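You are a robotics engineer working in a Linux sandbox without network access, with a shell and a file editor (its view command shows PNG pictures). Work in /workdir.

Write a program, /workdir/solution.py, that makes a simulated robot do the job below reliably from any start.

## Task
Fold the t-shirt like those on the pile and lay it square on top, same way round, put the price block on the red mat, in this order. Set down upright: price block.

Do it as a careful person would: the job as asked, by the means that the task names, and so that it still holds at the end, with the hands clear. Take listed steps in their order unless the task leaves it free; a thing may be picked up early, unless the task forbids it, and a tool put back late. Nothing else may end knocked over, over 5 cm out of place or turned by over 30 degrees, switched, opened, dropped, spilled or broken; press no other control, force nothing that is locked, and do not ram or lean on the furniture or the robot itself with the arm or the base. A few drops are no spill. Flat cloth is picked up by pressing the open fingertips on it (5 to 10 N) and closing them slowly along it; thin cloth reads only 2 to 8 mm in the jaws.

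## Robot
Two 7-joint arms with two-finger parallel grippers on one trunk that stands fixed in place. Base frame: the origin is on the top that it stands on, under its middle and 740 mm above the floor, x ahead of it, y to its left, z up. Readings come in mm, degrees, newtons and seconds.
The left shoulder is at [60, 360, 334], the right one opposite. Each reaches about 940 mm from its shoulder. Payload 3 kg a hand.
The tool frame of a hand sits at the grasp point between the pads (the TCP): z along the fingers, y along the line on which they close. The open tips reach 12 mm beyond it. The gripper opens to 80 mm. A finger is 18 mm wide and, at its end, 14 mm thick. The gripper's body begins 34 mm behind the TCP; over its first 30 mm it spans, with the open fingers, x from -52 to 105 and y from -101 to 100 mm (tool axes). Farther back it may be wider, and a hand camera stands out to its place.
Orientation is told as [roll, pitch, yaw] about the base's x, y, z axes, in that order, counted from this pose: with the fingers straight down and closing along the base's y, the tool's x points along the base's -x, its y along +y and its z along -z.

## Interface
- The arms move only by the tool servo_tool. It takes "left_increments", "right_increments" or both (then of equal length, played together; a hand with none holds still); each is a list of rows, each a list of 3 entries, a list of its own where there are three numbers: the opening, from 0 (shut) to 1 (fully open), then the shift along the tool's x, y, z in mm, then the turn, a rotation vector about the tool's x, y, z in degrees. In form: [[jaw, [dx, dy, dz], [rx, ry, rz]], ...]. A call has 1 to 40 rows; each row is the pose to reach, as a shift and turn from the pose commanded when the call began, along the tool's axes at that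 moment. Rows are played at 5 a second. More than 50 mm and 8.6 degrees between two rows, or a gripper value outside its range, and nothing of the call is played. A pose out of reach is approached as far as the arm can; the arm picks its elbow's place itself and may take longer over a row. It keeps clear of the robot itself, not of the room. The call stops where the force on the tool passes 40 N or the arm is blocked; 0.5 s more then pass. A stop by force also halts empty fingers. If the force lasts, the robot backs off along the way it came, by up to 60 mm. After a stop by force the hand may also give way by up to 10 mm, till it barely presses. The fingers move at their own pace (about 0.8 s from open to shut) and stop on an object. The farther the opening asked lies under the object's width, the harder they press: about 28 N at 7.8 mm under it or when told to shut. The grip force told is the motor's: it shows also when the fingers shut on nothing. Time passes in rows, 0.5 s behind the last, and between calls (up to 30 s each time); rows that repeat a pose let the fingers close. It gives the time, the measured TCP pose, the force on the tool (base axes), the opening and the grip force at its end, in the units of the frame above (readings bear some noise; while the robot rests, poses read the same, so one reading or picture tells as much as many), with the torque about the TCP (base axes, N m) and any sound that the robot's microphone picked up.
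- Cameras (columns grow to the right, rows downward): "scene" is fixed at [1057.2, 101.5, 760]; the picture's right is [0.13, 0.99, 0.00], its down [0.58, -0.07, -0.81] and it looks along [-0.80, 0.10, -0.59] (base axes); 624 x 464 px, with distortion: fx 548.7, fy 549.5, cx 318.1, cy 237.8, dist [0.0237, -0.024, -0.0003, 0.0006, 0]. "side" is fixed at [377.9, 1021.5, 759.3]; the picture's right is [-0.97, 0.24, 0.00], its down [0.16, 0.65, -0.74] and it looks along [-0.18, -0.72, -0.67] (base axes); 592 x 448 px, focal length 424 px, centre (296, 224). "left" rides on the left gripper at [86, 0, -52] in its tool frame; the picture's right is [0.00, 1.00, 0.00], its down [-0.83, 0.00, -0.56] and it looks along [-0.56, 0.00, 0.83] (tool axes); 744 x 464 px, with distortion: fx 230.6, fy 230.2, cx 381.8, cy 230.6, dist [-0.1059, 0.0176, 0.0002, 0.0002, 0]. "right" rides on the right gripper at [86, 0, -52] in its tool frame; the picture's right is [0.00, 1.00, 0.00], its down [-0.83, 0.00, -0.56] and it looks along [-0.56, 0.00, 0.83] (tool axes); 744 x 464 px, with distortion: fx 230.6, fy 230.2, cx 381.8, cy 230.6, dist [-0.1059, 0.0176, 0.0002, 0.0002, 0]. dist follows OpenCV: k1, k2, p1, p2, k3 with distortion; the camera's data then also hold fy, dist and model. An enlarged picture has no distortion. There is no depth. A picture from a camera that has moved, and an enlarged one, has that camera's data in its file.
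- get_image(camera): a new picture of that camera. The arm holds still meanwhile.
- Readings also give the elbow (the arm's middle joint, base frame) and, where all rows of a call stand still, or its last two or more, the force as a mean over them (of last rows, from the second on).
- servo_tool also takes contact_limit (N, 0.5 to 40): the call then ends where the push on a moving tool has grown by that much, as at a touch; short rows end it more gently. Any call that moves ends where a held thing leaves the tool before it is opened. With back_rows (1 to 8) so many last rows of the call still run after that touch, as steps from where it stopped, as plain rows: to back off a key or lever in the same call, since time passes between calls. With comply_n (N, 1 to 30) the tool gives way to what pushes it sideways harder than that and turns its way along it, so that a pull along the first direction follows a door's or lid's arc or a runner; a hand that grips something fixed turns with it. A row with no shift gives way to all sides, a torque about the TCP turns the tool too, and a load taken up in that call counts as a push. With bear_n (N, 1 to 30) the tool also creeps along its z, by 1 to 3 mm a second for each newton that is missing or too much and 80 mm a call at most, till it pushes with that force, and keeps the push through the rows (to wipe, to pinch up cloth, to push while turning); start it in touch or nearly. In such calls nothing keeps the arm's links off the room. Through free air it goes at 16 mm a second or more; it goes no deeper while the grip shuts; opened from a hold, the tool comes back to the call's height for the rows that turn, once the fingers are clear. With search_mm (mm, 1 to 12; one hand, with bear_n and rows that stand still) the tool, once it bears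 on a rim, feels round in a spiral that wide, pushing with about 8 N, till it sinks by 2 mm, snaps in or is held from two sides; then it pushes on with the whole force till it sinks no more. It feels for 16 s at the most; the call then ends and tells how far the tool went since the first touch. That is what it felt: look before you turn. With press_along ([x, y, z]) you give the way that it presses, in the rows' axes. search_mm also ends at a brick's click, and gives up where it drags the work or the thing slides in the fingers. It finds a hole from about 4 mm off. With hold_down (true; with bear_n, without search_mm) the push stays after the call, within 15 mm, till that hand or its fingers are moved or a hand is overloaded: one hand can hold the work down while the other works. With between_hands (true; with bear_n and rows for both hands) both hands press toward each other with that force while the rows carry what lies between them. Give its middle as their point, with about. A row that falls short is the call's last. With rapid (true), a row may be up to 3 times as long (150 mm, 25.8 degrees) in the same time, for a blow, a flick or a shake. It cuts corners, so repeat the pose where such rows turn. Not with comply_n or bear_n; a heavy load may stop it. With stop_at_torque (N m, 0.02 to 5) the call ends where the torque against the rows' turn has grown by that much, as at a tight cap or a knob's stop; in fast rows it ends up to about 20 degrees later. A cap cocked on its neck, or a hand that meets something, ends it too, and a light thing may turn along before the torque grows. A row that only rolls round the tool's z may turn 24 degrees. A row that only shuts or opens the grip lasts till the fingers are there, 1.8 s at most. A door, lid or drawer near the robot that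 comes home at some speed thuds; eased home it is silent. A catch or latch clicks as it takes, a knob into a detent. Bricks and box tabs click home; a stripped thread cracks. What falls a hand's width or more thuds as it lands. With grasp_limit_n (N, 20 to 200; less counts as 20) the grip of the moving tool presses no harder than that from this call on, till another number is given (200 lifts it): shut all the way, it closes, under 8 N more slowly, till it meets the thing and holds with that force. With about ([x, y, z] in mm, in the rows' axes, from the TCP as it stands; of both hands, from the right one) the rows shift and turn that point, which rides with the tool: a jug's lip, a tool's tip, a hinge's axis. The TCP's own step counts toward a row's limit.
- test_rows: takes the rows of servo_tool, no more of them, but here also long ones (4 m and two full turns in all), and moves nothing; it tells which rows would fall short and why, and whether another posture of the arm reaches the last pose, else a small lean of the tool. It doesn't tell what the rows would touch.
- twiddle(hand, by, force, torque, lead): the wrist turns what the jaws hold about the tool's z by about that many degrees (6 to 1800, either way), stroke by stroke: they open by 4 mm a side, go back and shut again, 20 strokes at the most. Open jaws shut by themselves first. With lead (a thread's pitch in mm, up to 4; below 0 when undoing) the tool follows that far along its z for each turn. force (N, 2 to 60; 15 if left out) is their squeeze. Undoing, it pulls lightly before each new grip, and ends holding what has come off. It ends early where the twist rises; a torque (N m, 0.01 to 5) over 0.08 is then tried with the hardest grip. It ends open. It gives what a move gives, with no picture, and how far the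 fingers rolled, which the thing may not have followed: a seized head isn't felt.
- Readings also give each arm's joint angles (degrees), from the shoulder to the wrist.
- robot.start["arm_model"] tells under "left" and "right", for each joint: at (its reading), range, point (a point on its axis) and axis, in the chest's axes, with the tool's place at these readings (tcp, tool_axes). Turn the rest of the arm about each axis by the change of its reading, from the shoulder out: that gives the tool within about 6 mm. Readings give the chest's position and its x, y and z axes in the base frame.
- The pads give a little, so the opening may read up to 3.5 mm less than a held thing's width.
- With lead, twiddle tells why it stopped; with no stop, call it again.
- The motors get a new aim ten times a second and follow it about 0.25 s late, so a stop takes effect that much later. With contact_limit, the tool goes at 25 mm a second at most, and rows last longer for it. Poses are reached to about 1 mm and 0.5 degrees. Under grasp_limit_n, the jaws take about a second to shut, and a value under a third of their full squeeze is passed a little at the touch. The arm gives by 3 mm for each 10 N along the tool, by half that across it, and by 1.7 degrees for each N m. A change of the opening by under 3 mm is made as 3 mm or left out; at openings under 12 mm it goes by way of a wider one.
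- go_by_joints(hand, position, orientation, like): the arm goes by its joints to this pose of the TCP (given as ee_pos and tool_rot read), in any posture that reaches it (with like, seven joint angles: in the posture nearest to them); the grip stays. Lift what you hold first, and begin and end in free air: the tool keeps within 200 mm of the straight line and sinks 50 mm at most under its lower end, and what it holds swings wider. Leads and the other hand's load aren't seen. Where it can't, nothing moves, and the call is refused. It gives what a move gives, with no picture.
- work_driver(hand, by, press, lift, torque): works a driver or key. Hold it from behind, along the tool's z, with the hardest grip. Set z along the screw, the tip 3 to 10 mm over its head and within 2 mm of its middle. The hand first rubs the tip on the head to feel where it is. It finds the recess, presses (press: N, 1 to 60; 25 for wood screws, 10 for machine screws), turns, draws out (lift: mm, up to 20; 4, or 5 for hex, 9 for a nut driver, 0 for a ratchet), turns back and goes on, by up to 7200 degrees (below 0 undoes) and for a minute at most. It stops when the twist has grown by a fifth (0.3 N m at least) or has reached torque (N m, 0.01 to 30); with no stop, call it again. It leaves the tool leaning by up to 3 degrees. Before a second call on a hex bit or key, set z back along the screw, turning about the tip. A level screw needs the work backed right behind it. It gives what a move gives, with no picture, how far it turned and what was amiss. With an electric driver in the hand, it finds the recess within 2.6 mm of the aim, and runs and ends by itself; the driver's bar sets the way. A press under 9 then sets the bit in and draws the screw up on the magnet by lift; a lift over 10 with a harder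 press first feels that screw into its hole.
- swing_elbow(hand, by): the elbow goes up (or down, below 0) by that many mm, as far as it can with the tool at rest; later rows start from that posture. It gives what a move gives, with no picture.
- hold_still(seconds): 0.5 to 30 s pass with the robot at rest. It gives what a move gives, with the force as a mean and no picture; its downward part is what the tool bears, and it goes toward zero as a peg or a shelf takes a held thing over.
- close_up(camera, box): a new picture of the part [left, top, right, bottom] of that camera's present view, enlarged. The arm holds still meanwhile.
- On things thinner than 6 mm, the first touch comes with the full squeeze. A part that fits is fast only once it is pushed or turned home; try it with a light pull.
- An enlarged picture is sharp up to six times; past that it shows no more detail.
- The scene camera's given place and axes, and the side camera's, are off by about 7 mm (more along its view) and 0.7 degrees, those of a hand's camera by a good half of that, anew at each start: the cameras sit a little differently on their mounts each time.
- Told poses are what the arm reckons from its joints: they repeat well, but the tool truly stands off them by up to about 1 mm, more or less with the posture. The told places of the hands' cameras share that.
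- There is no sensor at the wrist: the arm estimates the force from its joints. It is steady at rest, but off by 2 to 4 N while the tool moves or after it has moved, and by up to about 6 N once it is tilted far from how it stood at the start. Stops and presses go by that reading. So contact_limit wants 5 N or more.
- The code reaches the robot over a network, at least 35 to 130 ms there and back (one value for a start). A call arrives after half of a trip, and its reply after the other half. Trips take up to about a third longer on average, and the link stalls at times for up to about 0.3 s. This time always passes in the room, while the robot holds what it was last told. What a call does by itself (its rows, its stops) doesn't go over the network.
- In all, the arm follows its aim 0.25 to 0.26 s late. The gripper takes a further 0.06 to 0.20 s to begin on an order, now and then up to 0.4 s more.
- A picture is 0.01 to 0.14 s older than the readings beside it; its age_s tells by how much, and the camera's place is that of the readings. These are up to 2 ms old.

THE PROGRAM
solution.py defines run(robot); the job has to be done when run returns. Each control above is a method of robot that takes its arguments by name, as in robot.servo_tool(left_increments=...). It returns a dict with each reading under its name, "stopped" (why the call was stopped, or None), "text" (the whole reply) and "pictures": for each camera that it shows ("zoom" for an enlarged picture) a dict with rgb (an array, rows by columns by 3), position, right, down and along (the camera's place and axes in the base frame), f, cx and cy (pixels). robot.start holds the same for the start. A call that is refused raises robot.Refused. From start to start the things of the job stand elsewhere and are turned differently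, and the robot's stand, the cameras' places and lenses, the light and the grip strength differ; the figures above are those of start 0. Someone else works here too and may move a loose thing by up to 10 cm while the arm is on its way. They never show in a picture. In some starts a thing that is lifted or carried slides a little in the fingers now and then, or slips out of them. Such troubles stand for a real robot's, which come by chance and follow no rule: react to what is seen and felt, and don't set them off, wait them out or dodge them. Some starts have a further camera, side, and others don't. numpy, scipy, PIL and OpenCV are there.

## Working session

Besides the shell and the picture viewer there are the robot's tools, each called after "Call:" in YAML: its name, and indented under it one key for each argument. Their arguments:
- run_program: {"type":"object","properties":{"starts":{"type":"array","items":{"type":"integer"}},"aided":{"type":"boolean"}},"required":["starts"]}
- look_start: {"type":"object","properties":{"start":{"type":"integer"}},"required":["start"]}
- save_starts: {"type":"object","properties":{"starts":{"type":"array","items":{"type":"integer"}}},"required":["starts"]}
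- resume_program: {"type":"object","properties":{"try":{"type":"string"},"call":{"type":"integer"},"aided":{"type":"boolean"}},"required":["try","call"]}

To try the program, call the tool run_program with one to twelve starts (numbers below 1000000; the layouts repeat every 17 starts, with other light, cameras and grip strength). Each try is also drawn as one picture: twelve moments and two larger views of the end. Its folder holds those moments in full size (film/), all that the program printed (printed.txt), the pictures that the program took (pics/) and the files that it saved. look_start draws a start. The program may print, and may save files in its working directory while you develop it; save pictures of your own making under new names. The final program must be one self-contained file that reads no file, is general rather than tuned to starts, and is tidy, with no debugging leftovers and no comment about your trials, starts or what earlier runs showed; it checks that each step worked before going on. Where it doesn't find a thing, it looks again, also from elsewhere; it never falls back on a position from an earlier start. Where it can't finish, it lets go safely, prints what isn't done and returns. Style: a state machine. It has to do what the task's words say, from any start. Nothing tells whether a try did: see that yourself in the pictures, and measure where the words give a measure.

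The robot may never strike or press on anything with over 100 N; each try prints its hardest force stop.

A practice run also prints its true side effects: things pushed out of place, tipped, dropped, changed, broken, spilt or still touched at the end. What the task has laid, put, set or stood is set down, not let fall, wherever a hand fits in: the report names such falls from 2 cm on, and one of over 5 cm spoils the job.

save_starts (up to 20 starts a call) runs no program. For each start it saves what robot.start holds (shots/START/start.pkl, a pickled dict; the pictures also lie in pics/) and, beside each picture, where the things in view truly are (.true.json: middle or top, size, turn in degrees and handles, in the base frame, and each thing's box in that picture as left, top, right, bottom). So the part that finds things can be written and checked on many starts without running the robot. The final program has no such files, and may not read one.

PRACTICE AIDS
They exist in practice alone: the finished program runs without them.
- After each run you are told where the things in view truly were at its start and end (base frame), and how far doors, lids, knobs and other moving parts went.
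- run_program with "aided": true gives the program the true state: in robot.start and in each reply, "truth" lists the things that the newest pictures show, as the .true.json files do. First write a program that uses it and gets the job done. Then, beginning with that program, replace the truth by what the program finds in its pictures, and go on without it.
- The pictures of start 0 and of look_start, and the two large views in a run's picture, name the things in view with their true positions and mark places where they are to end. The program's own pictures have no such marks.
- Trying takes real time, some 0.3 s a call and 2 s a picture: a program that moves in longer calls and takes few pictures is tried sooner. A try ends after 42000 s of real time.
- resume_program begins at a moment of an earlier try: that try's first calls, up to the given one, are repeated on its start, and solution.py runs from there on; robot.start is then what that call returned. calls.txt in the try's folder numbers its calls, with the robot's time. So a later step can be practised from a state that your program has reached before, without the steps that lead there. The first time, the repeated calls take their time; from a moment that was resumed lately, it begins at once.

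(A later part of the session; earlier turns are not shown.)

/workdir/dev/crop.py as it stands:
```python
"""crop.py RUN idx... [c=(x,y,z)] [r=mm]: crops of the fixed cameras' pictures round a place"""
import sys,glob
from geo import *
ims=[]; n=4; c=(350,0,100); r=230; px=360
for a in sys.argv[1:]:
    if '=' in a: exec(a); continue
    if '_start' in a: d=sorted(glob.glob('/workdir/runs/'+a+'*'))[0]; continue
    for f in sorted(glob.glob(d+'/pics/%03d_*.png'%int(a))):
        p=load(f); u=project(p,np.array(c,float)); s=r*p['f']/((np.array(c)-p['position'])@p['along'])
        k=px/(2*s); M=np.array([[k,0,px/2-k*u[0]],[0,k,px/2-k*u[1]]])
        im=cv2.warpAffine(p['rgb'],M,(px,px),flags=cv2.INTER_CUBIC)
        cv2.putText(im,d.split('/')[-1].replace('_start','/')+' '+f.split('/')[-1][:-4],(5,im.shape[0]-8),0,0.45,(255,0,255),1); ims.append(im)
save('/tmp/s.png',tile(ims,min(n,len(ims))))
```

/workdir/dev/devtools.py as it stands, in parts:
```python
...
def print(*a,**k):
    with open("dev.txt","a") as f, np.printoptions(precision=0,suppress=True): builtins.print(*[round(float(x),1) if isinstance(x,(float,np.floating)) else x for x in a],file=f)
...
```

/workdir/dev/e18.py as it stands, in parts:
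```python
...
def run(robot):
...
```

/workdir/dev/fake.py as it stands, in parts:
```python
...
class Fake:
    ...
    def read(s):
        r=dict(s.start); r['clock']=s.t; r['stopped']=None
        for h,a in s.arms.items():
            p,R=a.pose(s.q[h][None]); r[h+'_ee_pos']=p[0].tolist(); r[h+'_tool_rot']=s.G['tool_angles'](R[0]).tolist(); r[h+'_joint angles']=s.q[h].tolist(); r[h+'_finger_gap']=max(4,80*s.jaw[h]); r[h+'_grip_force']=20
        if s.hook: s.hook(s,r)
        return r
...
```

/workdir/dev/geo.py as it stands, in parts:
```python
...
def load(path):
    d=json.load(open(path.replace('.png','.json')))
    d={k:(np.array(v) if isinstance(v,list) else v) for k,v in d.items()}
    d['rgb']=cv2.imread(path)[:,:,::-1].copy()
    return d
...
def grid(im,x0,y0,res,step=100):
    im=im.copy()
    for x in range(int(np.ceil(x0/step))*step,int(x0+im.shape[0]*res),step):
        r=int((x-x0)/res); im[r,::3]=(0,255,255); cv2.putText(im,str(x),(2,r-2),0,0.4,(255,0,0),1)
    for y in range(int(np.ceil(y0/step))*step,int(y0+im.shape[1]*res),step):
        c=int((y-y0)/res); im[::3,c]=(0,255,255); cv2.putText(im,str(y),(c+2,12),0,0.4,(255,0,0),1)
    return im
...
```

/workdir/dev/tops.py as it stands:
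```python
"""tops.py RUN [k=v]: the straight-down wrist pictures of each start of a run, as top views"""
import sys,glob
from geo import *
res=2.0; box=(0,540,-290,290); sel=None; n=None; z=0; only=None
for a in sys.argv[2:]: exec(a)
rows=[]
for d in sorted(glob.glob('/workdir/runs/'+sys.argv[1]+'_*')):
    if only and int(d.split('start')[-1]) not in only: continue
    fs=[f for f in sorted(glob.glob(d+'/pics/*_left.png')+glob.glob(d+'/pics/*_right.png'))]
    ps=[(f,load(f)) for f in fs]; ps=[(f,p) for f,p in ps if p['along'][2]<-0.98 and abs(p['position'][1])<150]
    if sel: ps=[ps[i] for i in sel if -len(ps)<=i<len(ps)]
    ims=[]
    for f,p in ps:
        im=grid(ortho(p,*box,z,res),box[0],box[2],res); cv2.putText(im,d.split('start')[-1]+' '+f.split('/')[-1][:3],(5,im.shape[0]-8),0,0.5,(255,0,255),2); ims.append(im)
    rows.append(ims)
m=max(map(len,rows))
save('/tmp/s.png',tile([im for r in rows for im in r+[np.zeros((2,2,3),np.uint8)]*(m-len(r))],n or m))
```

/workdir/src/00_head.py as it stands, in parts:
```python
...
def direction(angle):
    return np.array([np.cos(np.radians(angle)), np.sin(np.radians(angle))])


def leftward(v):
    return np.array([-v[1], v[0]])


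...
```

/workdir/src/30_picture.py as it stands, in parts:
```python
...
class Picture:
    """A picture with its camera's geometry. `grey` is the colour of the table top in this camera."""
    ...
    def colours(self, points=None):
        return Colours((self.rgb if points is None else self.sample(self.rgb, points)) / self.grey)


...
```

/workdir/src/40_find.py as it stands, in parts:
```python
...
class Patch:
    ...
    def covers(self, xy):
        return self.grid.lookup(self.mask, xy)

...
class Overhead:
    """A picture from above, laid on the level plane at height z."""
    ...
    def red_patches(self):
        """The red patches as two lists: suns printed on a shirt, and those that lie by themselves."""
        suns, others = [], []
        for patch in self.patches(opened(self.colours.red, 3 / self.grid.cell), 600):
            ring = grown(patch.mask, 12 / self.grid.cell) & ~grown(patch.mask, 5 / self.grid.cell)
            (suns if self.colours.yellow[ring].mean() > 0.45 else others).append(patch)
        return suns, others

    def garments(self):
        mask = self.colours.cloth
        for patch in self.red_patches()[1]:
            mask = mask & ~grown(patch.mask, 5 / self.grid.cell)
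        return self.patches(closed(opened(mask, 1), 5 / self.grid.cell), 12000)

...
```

```bash
cd /workdir/dev && cat lib.py | head -30; cat > sunfit.py <<'E'
import glob,pickle,sys,os
from geo import *
from lib import readlog
G={}; exec(''.join(open(f).read() for f in sorted(glob.glob('/workdir/src/[0-4]*.py'))),G); g=type('g',(),G)
for d in sorted(glob.glob('/workdir/runs/02[134]_*'))+sorted(glob.glob('/workdir/runs/017_*')):
    f=open(d+'/log.pkl','rb'); L=[]
    try:
        while 1: L.append(pickle.load(f))
    except EOFError: pass
    T=[l[2].get('truth') for l in L if l[0]=='get_image']
    fs=[f for f in sorted(glob.glob(d+'/pics/*.png')) if not os.path.basename(f).startswith('000')]
    assert len(T)==len(fs),(d,len(T),len(fs)); last=None
    for t,f in zip(T,fs):
        p=load(f)
        if p['along'][2]>-0.98 or not t: continue
        s=[x for x in t if x['name'].startswith('fold') and x['tilt']==0 and x['foot_top_z'][1]-x['foot_top_z'][0]<22]
        if not s: continue
        s=s[0]; c=np.array(s['centre'][:2]); z=s['centre'][2]+10
        if np.linalg.norm(c-p['position'][:2])>220 or last==tuple(c): continue
        last=tuple(c); a=s['yaw']-90; R=np.array([g.direction(a),g.leftward(g.direction(a))])
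        v=g.Overhead(g.Picture(p),z,500); sun=min(v.red_patches()[0],key=lambda q:np.linalg.norm(q.centre-c))
        m=v.colours.blue&(np.linalg.norm(v.grid.xy-c,axis=2)<170); b=(v.grid.xy[m]-c)@R.T; S=(sun.centre-c)@R.T
        box=min(map(v.packet,[q for q in v.garments() if q.covers(c)]))
        print(d[-11:],f[-12:-9],'z%d'%z,'cam',((p['position'][:2]-c)@R.T).round(),'sun',S.round(1),'area',sun.area,'blue',(b.mean(0)-S).round(1),np.percentile(b,[1,99],axis=0).T.round().tolist(),'box %.1f'%(box.angle-a),((box.centre-c)@R.T).round(),round(box.length),round(box.width))
E
python3 sunfit.py | cut -c1-190
```

```text
import glob,pickle,json,sys,os
exec("".join(open(f).read() for f in sorted(glob.glob('/workdir/src/[0-8]*.py'))))
def arms_of(n=8):
    s=pickle.load(open(f'/workdir/shots/{n}/start.pkl','rb'))
    return {h:Arm(s['arm_model'][h],np.array(s['chest position']),s['chest axes']) for h in HANDS}
def why(room,hand,q):
    self=room; arm=room.arms[hand]; q=np.atleast_2d(q)
    centres, radii = arm.spheres(q), arm.radii
    moving, wrist = arm.link >= 2, arm.link >= 5
    c, r = centres[:, moving], radii[moving]
    fixed = np.vstack([self.TRUNK, self.things])
    foot = arm.link <= 1
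    own = np.linalg.norm(centres[:, wrist, None] - centres[:, None, foot], axis=3)
    return {k:int(v.min()) for k,v in dict(trunk=(np.linalg.norm(c[:, :, None] - fixed[:, :3], axis=3) - r[:, None] - fixed[:, 3]),back=(c[:, :, 0] - r) - self.back_wall,
      side=(c[:, :, 1] - r) - self.side_walls[0],table=3 * (centres[:, :-1, 2] - radii[:-1])[:, moving[:-1]],joint=3 * np.minimum(q - arm.low, arm.high - q),own=own - radii[wrist, None] - radii[foot]).items()}
def readlog(run):
    out=[]
    with open(sorted(glob.glob('/workdir/runs/'+run+'/log.pkl')+glob.glob('/workdir/runs/'+run+'_*/log.pkl'))[0],'rb') as f:
        while True:
            try: out.append(pickle.load(f))
            except EOFError: return out
/021_start2 023 z62 cam [206.  -2.] sun [33.8 -2.2] area 2060.0 blue [46.7  0.3] [[55.0, 110.0], [-64.0, 59.0]] box 0.8 [6. 0.] 211 174
/021_start8 003 z62 cam [84. 59.] sun [38.5 -0.2] area 2048.0 blue [42.6  2.1] [[59.0, 112.0], [-62.0, 62.0]] box 1.6 [6. 3.] 205 177
/021_start8 023 z62 cam [60. 59.] sun [37.4  0.6] area 2048.0 blue [41.7  1.8] [[58.0, 111.0], [-62.0, 62.0]] box 1.7 [4. 3.] 207 177
/023_start1 003 z62 cam [71. 35.] sun [34.4 -3.2] area 2064.0 blue [42.5  1.4] [[55.0, 108.0], [-66.0, 58.0]] box 1.7 [ 2. -1.] 208 176
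/023_start1 012 z62 cam [37. 51.] sun [33.7 -1.9] area 2080.0 blue [39.2  0.8] [[55.0, 105.0], [-64.0, 60.0]] box 0.2 [-12.   7.] 227 194
023_start13 003 z62 cam [20. 60.] sun [34.8 -1.4] area 2076.0 blue [40.2  0.3] [[55.0, 108.0], [-64.0, 60.0]] box 1.3 [2. 1.] 207 177
023_start13 012 z62 cam [-18.  70.] sun [34.6 -0.4] area 2072.0 blue [38.1  0.6] [[55.0, 106.0], [-62.0, 61.0]] box 2.3 [-15.   7.] 237 187
/023_start2 003 z62 cam [196.  -2.] sun [33.7 -2.2] area 2072.0 blue [47. -0.] [[54.0, 111.0], [-63.0, 59.0]] box 1.0 [6. 0.] 211 174
/023_start2 012 z62 cam [158.   2.] sun [33.3 -2.5] area 2044.0 blue [44.6  1. ] [[54.0, 108.0], [-63.0, 60.0]] box 1.5 [-9.  0.] 229 176
/023_start5 003 z62 cam [87.  0.] sun [28.9  1.2] area 2128.0 blue [44.1  0.7] [[49.0, 104.0], [-62.0, 64.0]] box 1.5 [-2.  4.] 215 177
/023_start5 012 z62 cam [51. 14.] sun [28.2  1. ] area 2132.0 blue [43.5  0.9] [[49.0, 103.0], [-62.0, 63.0]] box -1.4 [-16.  10.] 236 196
024_start13 003 z62 cam [21. 60.] sun [34.6 -1.6] area 2064.0 blue [40.4  0.8] [[55.0, 108.0], [-64.0, 59.0]] box 1.2 [2. 1.] 207 177
024_start13 012 z62 cam [-19.  69.] sun [33.6 -1. ] area 2056.0 blue [38.4  0.1] [[54.0, 106.0], [-63.0, 60.0]] box 1.8 [-15.   6.] 236 186
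024_start13 025 z20 cam [3. 0.] sun [33.6 -4.1] area 2064.0 blue [40.1  1.5] [[55.0, 107.0], [-65.0, 57.0]] box 1.0 [ 1. -4.] 204 172
024_start13 036 z62 cam [-17.  59.] sun [33.9 -0.9] area 2052.0 blue [38.5  0.5] [[55.0, 106.0], [-63.0, 61.0]] box 0.3 [-16.   1.] 233 178
024_start13 042 z62 cam [12. 59.] sun [34.1 -0.9] area 2044.0 blue [40.  0.] [[55.0, 107.0], [-63.0, 60.0]] box 1.5 [1. 2.] 209 176
024_start16 003 z62 cam [67. 76.] sun [28.1  0.6] area 2196.0 blue [44.8  0.6] [[49.0, 104.0], [-64.0, 63.0]] box 0.3 [-3.  3.] 216 182
024_start16 012 z62 cam [36. 92.] sun [28.1 -0.9] area 2196.0 blue [43.8  0.5] [[50.0, 104.0], [-66.0, 61.0]] box -2.2 [-18.  11.] 233 202
024_start16 025 z20 cam [ 7. -6.] sun [29. -2.] area 2144.0 blue [42.7  0.3] [[50.0, 104.0], [-65.0, 61.0]] box 0.4 [-5.  0.] 211 177
024_start16 037 z62 cam [31. 77.] sun [27.6 -1.4] area 2188.0 blue [43.6 -0. ] [[49.0, 103.0], [-66.0, 61.0]] box 0.2 [-18.   3.] 236 184
024_start16 043 z62 cam [61. 77.] sun [28.1 -0.5] area 2200.0 blue [44.5  1.4] [[49.0, 104.0], [-64.0, 63.0]] box 0.5 [-5.  3.] 212 184
/024_start2 003 z62 cam [196.  -1.] sun [33.7 -2.2] area 2056.0 blue [47.  -0.2] [[54.0, 111.0], [-64.0, 60.0]] box 1.2 [6. 1.] 211 174
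/024_start2 012 z62 cam [158.   1.] sun [33.5 -2.5] area 2060.0 blue [44.6  0.9] [[54.0, 108.0], [-64.0, 60.0]] box 2.1 [-7. -0.] 233 176
/024_start2 025 z20 cam [  7. -32.] sun [30.9 -6. ] area 2040.0 blue [42.2  0.6] [[52.0, 105.0], [-68.0, 55.0]] box 0.8 [-2. -4.] 207 174
/024_start5 003 z62 cam [87.  0.] sun [28.9  1.2] area 2128.0 blue [44.1  0.7] [[49.0, 104.0], [-62.0, 64.0]] box 1.5 [-2.  4.] 215 177
/024_start5 012 z62 cam [52. 15.] sun [28.7  1.1] area 2116.0 blue [42.9  1.1] [[49.0, 103.0], [-61.0, 64.0]] box 0.8 [-18.  12.] 234 196
/024_start5 025 z20 cam [ 0. -0.] sun [27.2 -0.3] area 2116.0 blue [41.4  1.3] [[49.0, 101.0], [-62.0, 63.0]] box 0.2 [-7.  1.] 208 176
/024_start5 037 z62 cam [51. -1.] sun [28.2  1.2] area 2120.0 blue [43.7  1.1] [[49.0, 103.0], [-61.0, 64.0]] box 0.4 [-17.   3.] 235 178
/024_start5 044 z62 cam [79. -1.] sun [27.8  1.2] area 2132.0 blue [44.1  1.2] [[49.0, 103.0], [-61.0, 64.0]] box 1.7 [-5.  3.] 211 176
/017_start0 020 z62 cam [213.   6.] sun [37.5 -1.1] area 2104.0 blue [47.   0.4] [[58.0, 116.0], [-64.0, 63.0]] box 2.5 [ 8. -1.] 216 181
/017_start0 145 z62 cam [ 74. -17.] sun [-7.3 15.1] area 1332.0 blue [ 60.5 -23.5] [[8.0, 112.0], [-64.0, 61.0]] box -3.7 [-19. -13.] 264 218
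/017_start1 020 z62 cam [113.  50.] sun [36.  -3.1] area 2060.0 blue [44.4  0.2] [[57.0, 112.0], [-65.0, 58.0]] box 1.7 [ 4. -0.] 208 177
017_start10 020 z62 cam [192. -34.] sun [36.5 -0.7] area 2116.0 blue [47.2  0.7] [[57.0, 115.0], [-62.0, 63.0]] box 1.8 [8. 0.] 214 175
017_start13 020 z62 cam [46. 96.] sun [35.5 -1.3] area 2064.0 blue [41.3  1.3] [[56.0, 109.0], [-63.0, 59.0]] box 1.5 [3. 3.] 207 181
/017_start3 020 z62 cam [114. -75.] sun [30.4 -7.7] area 2044.0 blue [43.  -0.2] [[52.0, 106.0], [-68.0, 55.0]] box 1.4 [-2. -7.] 212 177
/017_start4 020 z62 cam [161. 118.] sun [30.7 -0.6] area 2200.0 blue [46.7  0.9] [[52.0, 109.0], [-64.0, 63.0]] box 1.6 [1. 3.] 218 186
/017_start5 020 z62 cam [131.   6.] sun [29.7  1. ] area 2144.0 blue [45.6 -0.2] [[50.0, 106.0], [-62.0, 64.0]] box 1.2 [-0.  4.] 216 177
/017_start8 020 z62 cam [83. 79.] sun [38.   0.4] area 2044.0 blue [42.4  1.3] [[59.0, 112.0], [-62.0, 62.0]] box 2.7 [6. 5.] 207 178
```

```bash
cd /workdir/dev && python3 tops.py 017 'only=(0,1,3,5,8,13)' 'sel=(-3,-2,-1)' 'box=(20,540,-280,280)' res=2.4 n=6; for s in 3 5; do sed -n '/STATE fold_sides/,$p' ../runs/017_start$s/dev.txt | grep -v "go_by" | cut -c1-190; done
```

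```text
STATE fold_sides call 55
  #58 servo t=113 (+1.3, real 1) L [383, 0, 399] [0, 34, 0] F[-1, -2, 3] gap 80.0/0.1 
  truth [[81, -149, 2], [76, 163, 2], [426, 213, 1], [398, -190, 20]] [451, 11, -43] 26 0.8
flat [74.  8.] -0.1 309.0 311.0 378.2
PLAN fold_side 19 {'r': 5, 'l': 0} between=18@[386, 169, 22]
  #63 servo t=124 (+1.4, real 9) L [386, 169, 22] [0, 0, 0] F[-2, 0, 1] gap 32.5/0.0 R [125, 151, 22] [0, 0, 180] F[1, 0, 1] gap 32.2/0.1 
  #64 servo t=125 (+1.6, real 15) L [386, 170, 18] [0, 0, 0] F[2, 0, 2] gap 32.5/0.0 R [124, 151, 14] [0, 0, 180] F[0, 0, 2] gap 32.3/0.0 
  #65 servo t=131 (+6.3, real 82) L [386, 169, 17] [0, 0, 0] F[0, 1, 8] gap 3.5/10.8 R [124, 152, 14] [0, 0, -180] F[2, 1, 6] gap 3.9/25.0 
  #66 servo t=132 (+0.8, real 8) L [386, 170, 30] [0, 0, 0] F[-1, 1, 3] gap 3.4/10.5 R [124, 151, 26] [0, 0, -180] F[2, 0, 1] gap 3.9/25.5 
  #67 servo t=137 (+4.7, real 50) L [476, 16, 114] [0, 0, 0] F[2, -1, 1] gap 36.4/0.1 R [214, 35, 112] [0, 0, 180] F[-1, 0, -2] gap 35.8/0.1 
PLAN fold_side 26 {'l': 6, 'r': 6}
  #72 servo t=151 (+1.0, real 8) L [123, -134, 22] [0, -12, 180] F[1, -2, 2] gap 32.5/0.0 R [385, -155, 22] [0, -12, 180] F[0, -1, 0] gap 31.8/0.0 
  #73 servo t=152 (+1.6, real 19) L [123, -134, 18] [0, -12, 180] F[1, -3, 4] gap 32.5/0.2 R [384, -154, 16] [0, -12, 180] F[1, -1, 4] gap 31.9/0.2 
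  #74 servo t=154 (+1.4, real 16) L [123, -134, 17] [0, -12, 180] F[2, 1, 7] gap 0.0/19.5 R [384, -155, 16] [0, -12, 180] F[-1, 0, 6] gap 3.2/21.4 
SETBACK the fingers shut on nothing
  truth [[73, -151, 2], [75, 35, 26], [396, 92, 27], [391, -174, 1]] [452, 12, -36] 47 0.6
STATE fold_sides call 55
  #59 servo t=119 (+1.4, real 1) L [434, 0, 399] [0, 34, 0] F[0, 1, -2] gap 80.1/0.0 
  truth [[113, -145, 2], [133, 156, 2], [468, 201, 4], [446, -216, 12]] [505, 1, -31] 24 0.9
flat [109.   6.] -0.1 305.0 313.0 396.0
PLAN fold_side 35 {'r': 5, 'l': 5}
  #64 servo t=130 (+1.0, real 4) L [422, 167, 22] [0, 0, 180] F[-2, 0, 2] gap 32.1/0.1 R [159, 150, 21] [0, 0, 180] F[-2, 1, 1] gap 31.8/0.1 
  #65 servo t=132 (+1.7, real 16) L [422, 168, 18] [0, 0, 180] F[0, 1, 2] gap 32.1/0.1 R [159, 149, 14] [0, 0, 180] F[-3, -1, 8] gap 32.1/0.8 
  #66 servo t=142 (+10.6, real 131) L [423, 168, 17] [0, 0, 180] F[-1, 1, 7] gap 6.3/6.2 R [159, 150, 15] [0, 0, 180] F[0, 2, 7] gap 2.7/38.5 
  #67 servo t=143 (+0.8, real 14) L [421, 168, 28] [0, 0, 180] F[1, 1, -1] gap 6.0/5.5 R [158, 148, 26] [0, 0, 180] F[-1, 0, -1] gap 2.7/38.6 
  #68 servo t=148 (+4.9, real 56) L [510, 13, 113] [0, 0, 180] F[0, 2, 0] gap 36.0/0.1 R [249, 32, 112] [0, 0, 180] F[-2, 2, -1] gap 35.7/0.1 
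PLAN fold_side 35 {'l': 5, 'r': 5}
  #73 servo t=163 (+1.0, real 4) L [158, -138, 22] [0, 0, 180] F[0, 1, 1] gap 32.1/0.1 R [420, -157, 22] [0, 0, 180] F[0, 1, -2] gap 31.5/0.0 
  #74 servo t=164 (+1.6, real 17) L [158, -138, 16] [0, 0, 180] F[0, 1, 3] gap 32.1/0.0 R [420, -157, 15] [0, 0, 180] F[-2, 0, 6] gap 31.5/0.1 
  #75 servo t=170 (+6.3, real 67) L [159, -138, 15] [0, 0, 180] F[0, 3, 7] gap 0.0/24.1 R [421, -157, 15] [0, 0, 180] F[0, 2, 7] gap 2.1/44.8 
SETBACK the fingers shut on nothing
  truth [[110, -143, 5], [119, 49, 26], [458, 67, 23], [433, -186, 14]] [501, 14, -26] 44 0.7
```

View /tmp/s.png

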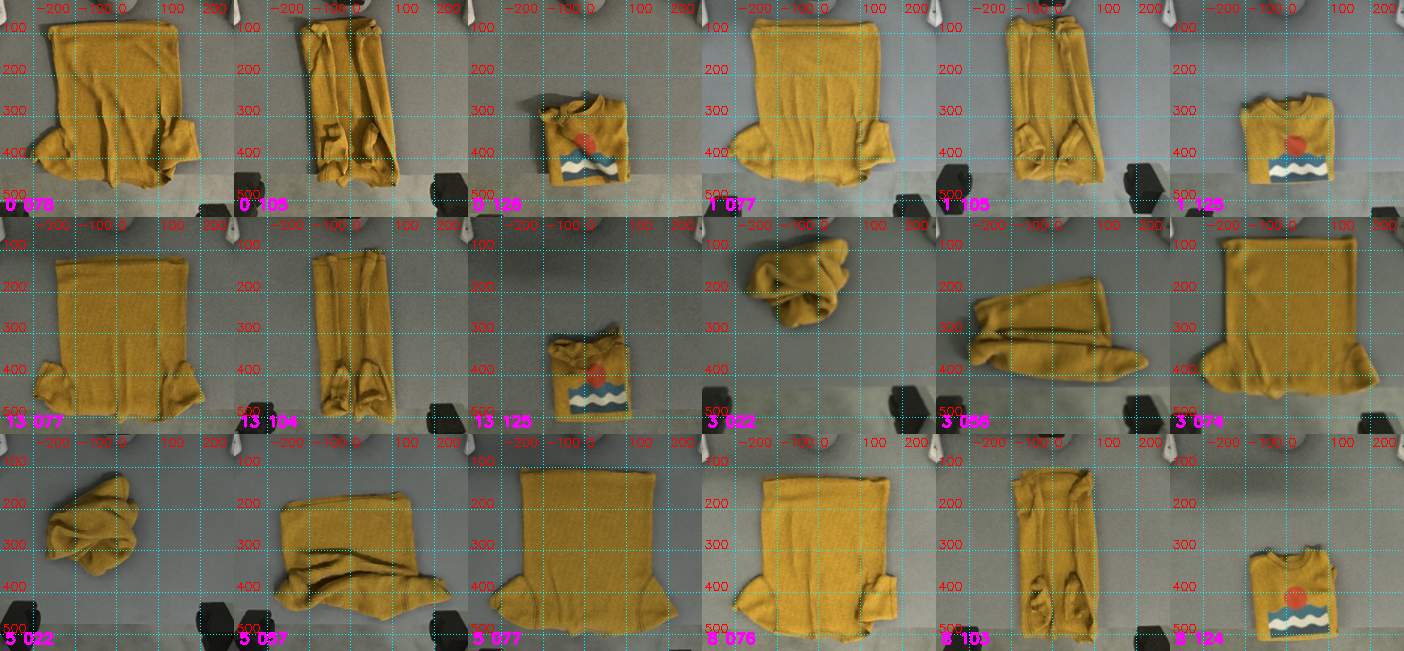

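```bash
cd /workdir/dev && for s in 13 0; do sed -n '/STATE fold_in_half/,/STATE stack/p' ../runs/017_start$s/dev.txt | grep -v "go_by" | cut -c1-170; done; python3 - <<'E'
import glob,subprocess
a=[]
for s in (13,0):
    fs=[f.split('/')[-1][:-4] for f in sorted(glob.glob('/workdir/runs/017_start%d/pics/*.png'%s))]
    fs=[f for f in fs if 104<int(f[:3])<131 and 'side' in f]; print(fs)
    a+=['017_start%d'%s]+[f[:3] for f in fs[:4]]
subprocess.run(['python3','crop.py','c=(400,0,50)','r=200','n=4','px=360']+a)
E
```

```text
STATE fold_in_half call 77
  #80 servo t=170 (+1.4, real 1) L [357, 10, 399] [0, 34, 0] F[1, 2, 0] gap 80.2/0.1 
  truth [[122, -53, 20], [119, 61, 15], [453, 77, 24], [450, -33, 27]] [509, 31, -20] 45 0.5
strip [110.  -6.] 4.1 169.0 176.0 405.4
PLAN fold_in_half 35 {'l': 7, 'r': 8}
  #84 servo t=179 (+1.6, real 5) L [495, 94, 10] [-62, -4, -79] F[1, 2, 0] gap 80.2/0.2 R [496, -54, 9] [63, -8, 80] F[0, -3, 1] gap 80.2/0.0 
  truth [[122, -53, 20], [119, 61, 15], [454, 76, 24], [450, -33, 27]] [508, 32, -20] 45 0.5
  #87 servo t=182 (+2.9, real 29) L [496, 94, 11] [-62, -4, -79] F[2, 3, 4] gap 5.3/42.4 R [496, -54, 10] [63, -8, 80] F[-1, -2, 6] gap 4.9/25.4 
  #88 servo t=186 (+4.1, real 62) L [529, 96, 186] [-25, -7, -83] F[2, 2, -2] gap 4.9/41.4 R [530, -52, 185] [26, -14, 87] F[-1, -3, 0] gap 4.2/41.8 
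  truth [[335, -31, 20], [339, 82, 16], [446, 52, 95], [470, -23, 131]] [551, 40, 158] 202 0.3
  #91 servo t=189 (+3.5, real 42) L [345, 84, 45] [0, -8, -86] F[0, -1, 2] gap 4.9/41.7 R [346, -65, 43] [0, -16, 94] F[-1, -1, 2] gap 4.2/41.8 
  truth [[334, -21, 8], [338, 78, 10], [350, 38, 10], [341, -17, 13]] [372, 28, 36] 65 0.2
  #94 servo t=193 (+4.1, real 31) L [394, 87, 173] [0, -8, -86] F[1, 1, 0] gap 39.9/0.1 R [395, -61, 170] [0, -16, 94] F[0, -1, 2] gap 40.3/0.0 
STATE stack call 94
STATE fold_in_half call 78
  #81 servo t=175 (+1.5, real 1) L [312, 0, 399] [0, 34, 0] F[1, 0, 0] gap 79.9/0.0 
  truth [[93, -89, 35], [106, 44, 44], [401, 60, 28], [399, -50, 23]] [448, 4, -16] 48 0.5
strip [ 70. -32.] 8.7 177.0 189.0 406.8
PLAN fold_in_half 28 {'l': 6, 'r': 8}
  #85 servo t=184 (+1.7, real 6) L [445, 96, 10] [-62, 0, -82] F[2, 1, 1] gap 79.9/0.1 R [445, -49, 10] [63, -8, 85] F[-2, 2, 3] gap 79.9/0.0 
  truth [[93, -89, 35], [106, 44, 44], [401, 60, 28], [400, -50, 23]] [448, 4, -16] 48 0.5
  #88 servo t=190 (+6.1, real 73) L [445, 97, 10] [-62, 0, -82] F[1, 0, 4] gap 4.4/9.5 R [446, -49, 9] [63, -8, 84] F[0, 2, 2] gap 5.5/27.5 
  #89 servo t=194 (+3.4, real 39) L [476, 102, 178] [-25, 0, -82] F[-1, 0, 2] gap 4.1/8.7 R [477, -45, 178] [26, -15, 92] F[-1, 0, 1] gap 4.8/25.5 
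  truth [[297, -62, 35], [311, 69, 44], [419, 72, 85], [438, -68, 118]] [492, 9, 166] 192 0.3
  #92 servo t=197 (+3.3, real 41) L [302, 75, 44] [0, 0, -82] F[1, 0, 2] gap 4.1/9.1 R [302, -70, 44] [0, -16, 99] F[-1, -1, 1] gap 4.4/24.9 
  truth [[288, -51, 20], [310, 63, 11], [323, 37, 7], [316, -37, 17]] [299, -11, 54] 71 0.2
  #95 servo t=205 (+7.9, real 70) L [352, 83, 172] [0, 0, -82] F[-2, 1, 1] gap 40.3/0.1 R [352, -64, 172] [0, -16, 99] F[-1, -1, 0] gap 39.6/0.1 
STATE stack call 95
['110_side', '114_side', '117_side', '129_side']
['111_side', '115_side', '118_side']
```

View /tmp/s.png

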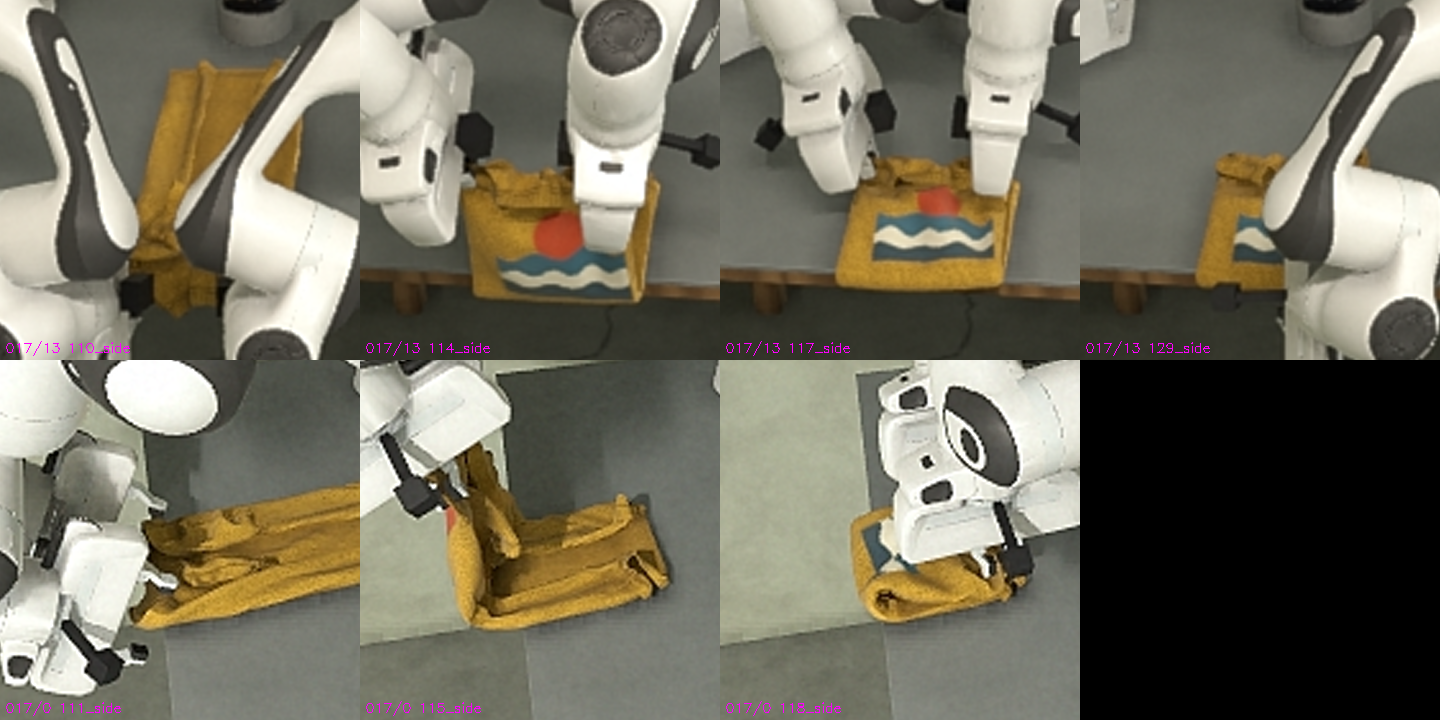

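```bash
cd /workdir && wc -l src/*.py dev/e13.py dev/e15.py dev/e18.py dev/devtools.py && cat src/00_head.py src/10_arm.py
```

```text
   75 src/00_head.py
  144 src/10_arm.py
  271 src/20_body.py
  108 src/30_picture.py
  216 src/40_find.py
   42 src/45_slab.py
  373 src/50_job.py
   24 dev/e13.py
   24 dev/e15.py
   39 dev/e18.py
   39 dev/devtools.py
 1355 total
"""Fold a crumpled t-shirt, lay it on the pile, then put the price block on the red mat.

Lengths are in mm and angles in degrees, in the robot's base frame, unless said otherwise.
"""
import itertools

import cv2
import numpy as np
from scipy import ndimage, optimize
from scipy.spatial.transform import Rotation

HANDS = ("left", "right")
SIDE = {"left": 1, "right": -1}
OTHER = {"left": "right", "right": "left"}
UP = np.array([0.0, 0.0, 1.0])
POINTING_DOWN = np.diag([-1.0, 1.0, -1.0])
FINGERTIP = 12.0

SHIRT_WIDTH, SHIRT_LENGTH = 315.0, 425.0
FOLDED_WIDTH, FOLDED_LENGTH = 189.0, 229.0
PILE_HEIGHT = 62.0
BLOCK_SIZE = (56.0, 28.0, 36.0)
MAT_SIZE = (100.0, 70.0, 3.0)


class Setback(Exception):
    """A step did not work out; the state machine decides how to go on."""


def unit(v):
    v = np.asarray(v, float)
    return v / (np.linalg.norm(v) + 1e-12)


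def heading(v):
    return float(np.degrees(np.arctan2(v[1], v[0])))


def direction(angle):
    return np.array([np.cos(np.radians(angle)), np.sin(np.radians(angle))])


def leftward(v):
    return np.array([-v[1], v[0]])


def wrap(angle, period=360.0):
    return (angle + period / 2) % period - period / 2


def at(xy, z):
    return np.array([xy[0], xy[1], z], float)


def turn(axis, angle):
    return Rotation.from_rotvec(unit(axis) * np.radians(angle)).as_matrix()


def tool(yaw, pitch=0.0, roll=0.0):
    """Tool axes. The camera faces `yaw`; a positive pitch swings the fingers back, toward its mount."""
    return Rotation.from_euler("xyz", [roll, pitch, yaw], degrees=True).as_matrix() @ POINTING_DOWN


def jaws_along_x(side, tilt=0.0, swing=0.0, yaw=0.0):
    """Tool axes that close along x, with the camera mounted on `side` (+1 is left).

    `tilt` turns the fingers toward the robot, `swing` turns them to the left between the pads.
    """
    return turn(UP, yaw) @ turn([0, 1, 0], tilt) @ turn([1, 0, 0], swing) @ tool(-90 * side)


def tool_angles(axes):
    return Rotation.from_matrix(axes @ POINTING_DOWN).as_euler("xyz", degrees=True)


# ---------------------------------------------------------------------------- arm model

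class Arm:
    """Kinematics and a sphere model of one arm; all methods take a batch of postures."""

    def __init__(self, model, chest, chest_axes):
        frame = np.array(chest_axes, float).T
        self.zero = np.array(model["at"], float)
        self.low, self.high = np.array(model["range"], float).T
        self.points = np.array(model["point"]) @ frame.T + chest
        self.axes = np.array([unit(a) for a in model["axis"]]) @ frame.T
        self.tcp = frame @ model["tcp"] + chest
        self.tool_axes = Rotation.from_matrix(frame @ np.array(model["tool_axes"]).T).as_matrix()
        self.cross = np.array([np.cross(np.eye(3), a) for a in self.axes])
        self.base = self.points[0, :2]
        self._place_spheres()

    def _place_spheres(self):
        p, a = self.points, self.axes
        upper = p[2] - p[1]
        fore = a[4] * ((p[4] - p[3]) @ a[4])

        def in_tool(x, y, z):
            return self.tcp + self.tool_axes @ [x, y, z]

        spheres = [(0, at(self.base, 60), 76), (0, at(self.base - [55, 0], 20), 88), (0, at(self.base, 140), 66),
                   (1, at(self.base, 220), 72), (1, p[1] + 55 * a[1], 68), (1, p[1] - 55 * a[1], 68),
                   (2, p[1] + 0.35 * upper, 68), (2, p[1] + 0.6 * upper, 60), (3, p[1] + 0.85 * upper, 62),
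                   (3, p[3] + 48 * a[3], 60), (3, p[3] - 48 * a[3], 60),
                   (4, p[4] - 0.85 * fore, 62), (4, p[4] - 0.65 * fore, 58), (5, p[4] - 0.45 * fore, 66)]
        for s in (-1, 1):
            spheres += [(5, p[4] - 0.22 * fore + s * 45 * a[5], 48), (5, p[4] + s * 42 * a[5], 56)]
        spheres += [(6, in_tool(0, 0, -245), 50), (6, in_tool(0, 0, -190), 50), (7, in_tool(0, 0, -130), 62)]
        self.first_hand_sphere = len(spheres)
        spheres += [(7, in_tool(0, y, -66), 34) for y in (-78, -40, 0, 40, 78)]
        spheres += [(7, in_tool(-35, 0, -55), 22), (7, in_tool(50, 0, -62), 18), (7, in_tool(88, 0, -54), 20),
                    (7, in_tool(0, 0, -18), 17)]
        self.link = np.array([s[0] for s in spheres])
        self.centres = np.array([s[1] for s in spheres])
        self.radii = np.array([s[2] for s in spheres], float)

    def _links(self, q):
        angle = np.radians(q - self.zero)[:, :, None, None]
        spin = np.eye(3) + np.sin(angle) * self.cross + (1 - np.cos(angle)) * (self.cross @ self.cross)
        shift = self.points - np.einsum("njab,jb->nja", spin, self.points)
        rot, pos = np.empty((len(q), 8, 3, 3)), np.zeros((len(q), 8, 3))
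        rot[:, 0] = np.eye(3)
        for j in range(7):
            pos[:, j + 1] = pos[:, j] + np.einsum("nab,nb->na", rot[:, j], shift[:, j])
            rot[:, j + 1] = rot[:, j] @ spin[:, j]
        return rot, pos

    def pose(self, q):
        rot, pos = self._links(q)
        return rot[:, 7] @ self.tcp + pos[:, 7], rot[:, 7] @ self.tool_axes

    def spheres(self, q):
        rot, pos = self._links(q)
        return np.einsum("nsab,sb->nsa", rot[:, self.link], self.centres) + pos[:, self.link]

    def step(self, q, position, axes, limit=25.0):
        """One least-squares step toward a pose, as the servo takes it; also gives the miss before it."""
        rot, pos = self._links(q)
        tcp = rot[:, 7] @ self.tcp + pos[:, 7]
        joint_axes = np.einsum("njab,jb->nja", rot[:, :7], self.axes)
        joint_points = np.einsum("njab,jb->nja", rot[:, :7], self.points) + pos[:, :7]
        jac = np.concatenate([np.cross(joint_axes, tcp[:, None] - joint_points) / 300, joint_axes], 2)
        twist = Rotation.from_matrix(axes @ (rot[:, 7] @ self.tool_axes).transpose(0, 2, 1)).as_rotvec()
        error = np.concatenate([(position - tcp) / 300, twist], 1)
        gram = jac.transpose(0, 2, 1) @ jac + 1e-4 * np.eye(6)
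        dq = np.degrees(jac @ np.linalg.solve(gram, error[:, :, None]))[:, :, 0]
        dq *= np.minimum(1, limit / (np.abs(dq).max(1, keepdims=True) + 1e-9))
        return np.clip(q + dq, self.low, self.high), 300 * np.linalg.norm(error, axis=1)

    def seeds(self, position):
        """Postures from which to search for a pose: the elbow up, and swung to either side."""
        sign = np.sign(self.axes[0, 2])
        bearing = sign * heading(position[:2] - self.base)
        return np.array([[bearing + swing, -15, -swing, 135, wrist, 55, -45] for swing, wrist in
                         ((0, 0), (-30, 0), (30, 0), (-60, 0), (60, 0), (-30, 70), (30, -70))], float)

    def solve(self, q, position, axes):
        """Postures that reach the poses, found from the postures q, and by how much they miss."""
        q = np.clip(q, self.low, self.high)
        now = self.pose(q)[1]
        local = now.transpose(0, 2, 1) @ axes
        roll = np.degrees(np.arctan2(local[:, 1, 0] - local[:, 0, 1], local[:, 0, 0] + local[:, 1, 1]))
        middle = (self.low[6] + self.high[6]) / 2
        q[:, 6] = middle + wrap(q[:, 6] + roll * np.sign(self.axes[6] @ self.tool_axes[:, 2]) - middle)
        for _ in range(14):
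            q, miss = self.step(q, position, axes)
        return q, miss

    def follow(self, q, positions, axes):
        """Postures along paths of poses (batch by row), and the worst miss on each."""
        postures = []
        for k in range(positions.shape[1]):
            q, _ = self.step(q, positions[:, k], axes[:, k])
            q, _ = self.step(q, positions[:, k], axes[:, k])
            postures.append(q)
        postures = np.stack(postures, 1)
        reached = self.pose(postures.reshape(-1, 7))[0].reshape(positions.shape)
        return postures, np.linalg.norm(reached - positions, axis=2).max(1)


class Room:
    """Clearances of the arms from themselves, the trunk, the walls, the table and the things on it."""

    TRUNK = np.array([[0, 0, 15, 46], [25, 0, 80, 32], [-20, 0, 80, 36], [-75, 0, 80, 36]]
                     + [[-0.22 * z, 0, z, 22] for z in range(120, 1000, 40)], float)

    def __init__(self, arms):
        self.arms = arms
        self.back_wall = -200.0
        self.side_walls = [-730.0, 1100.0]
        self.things = np.zeros((0, 4))
        self.front_edge = np.inf

    def clearance(self, hand, q):
        """Least free distance of each posture; near a joint's limit, a degree counts as 3 mm."""
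        arm = self.arms[hand]
        centres, radii = arm.spheres(q), arm.radii
        moving, wrist = arm.link >= 2, arm.link >= 5
        c, r = centres[:, moving], radii[moving]
        fixed = np.vstack([self.TRUNK, self.things])
        gaps = [(np.linalg.norm(c[:, :, None] - fixed[:, :3], axis=3) - r[:, None] - fixed[:, 3]).min((1, 2)),
                (c[:, :, 0] - r).min(1) - self.back_wall,
                (c[:, :, 1] - r).min(1) - self.side_walls[0],
                self.side_walls[1] - (c[:, :, 1] + r).max(1),
                3 * (np.hypot(np.maximum(c[:, :-1, 0] - self.front_edge, 0), np.maximum(c[:, :-1, 2], 0)) - r[:-1]).min(1),
                3 * np.minimum(q - arm.low, arm.high - q).min(1)]
        foot = arm.link <= 1
        own = np.linalg.norm(centres[:, wrist, None] - centres[:, None, foot], axis=3)
        gaps.append((own - radii[wrist, None] - radii[foot]).min((1, 2)))
        return np.min(gaps, 0)

    def between(self, q):
        """Least free distance between the two arms, beyond the margin that the robot itself keeps."""
        left, right = self.arms["left"], self.arms["right"]
        a, b = left.spheres(q["left"]), right.spheres(q["right"])
        square = (a ** 2).sum(2)[:, :, None] + (b ** 2).sum(2)[:, None] - 2 * a @ b.transpose(0, 2, 1)
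        return (np.sqrt(np.maximum(square, 0)) - left.radii[:, None] - right.radii).min((1, 2)) - 20
```

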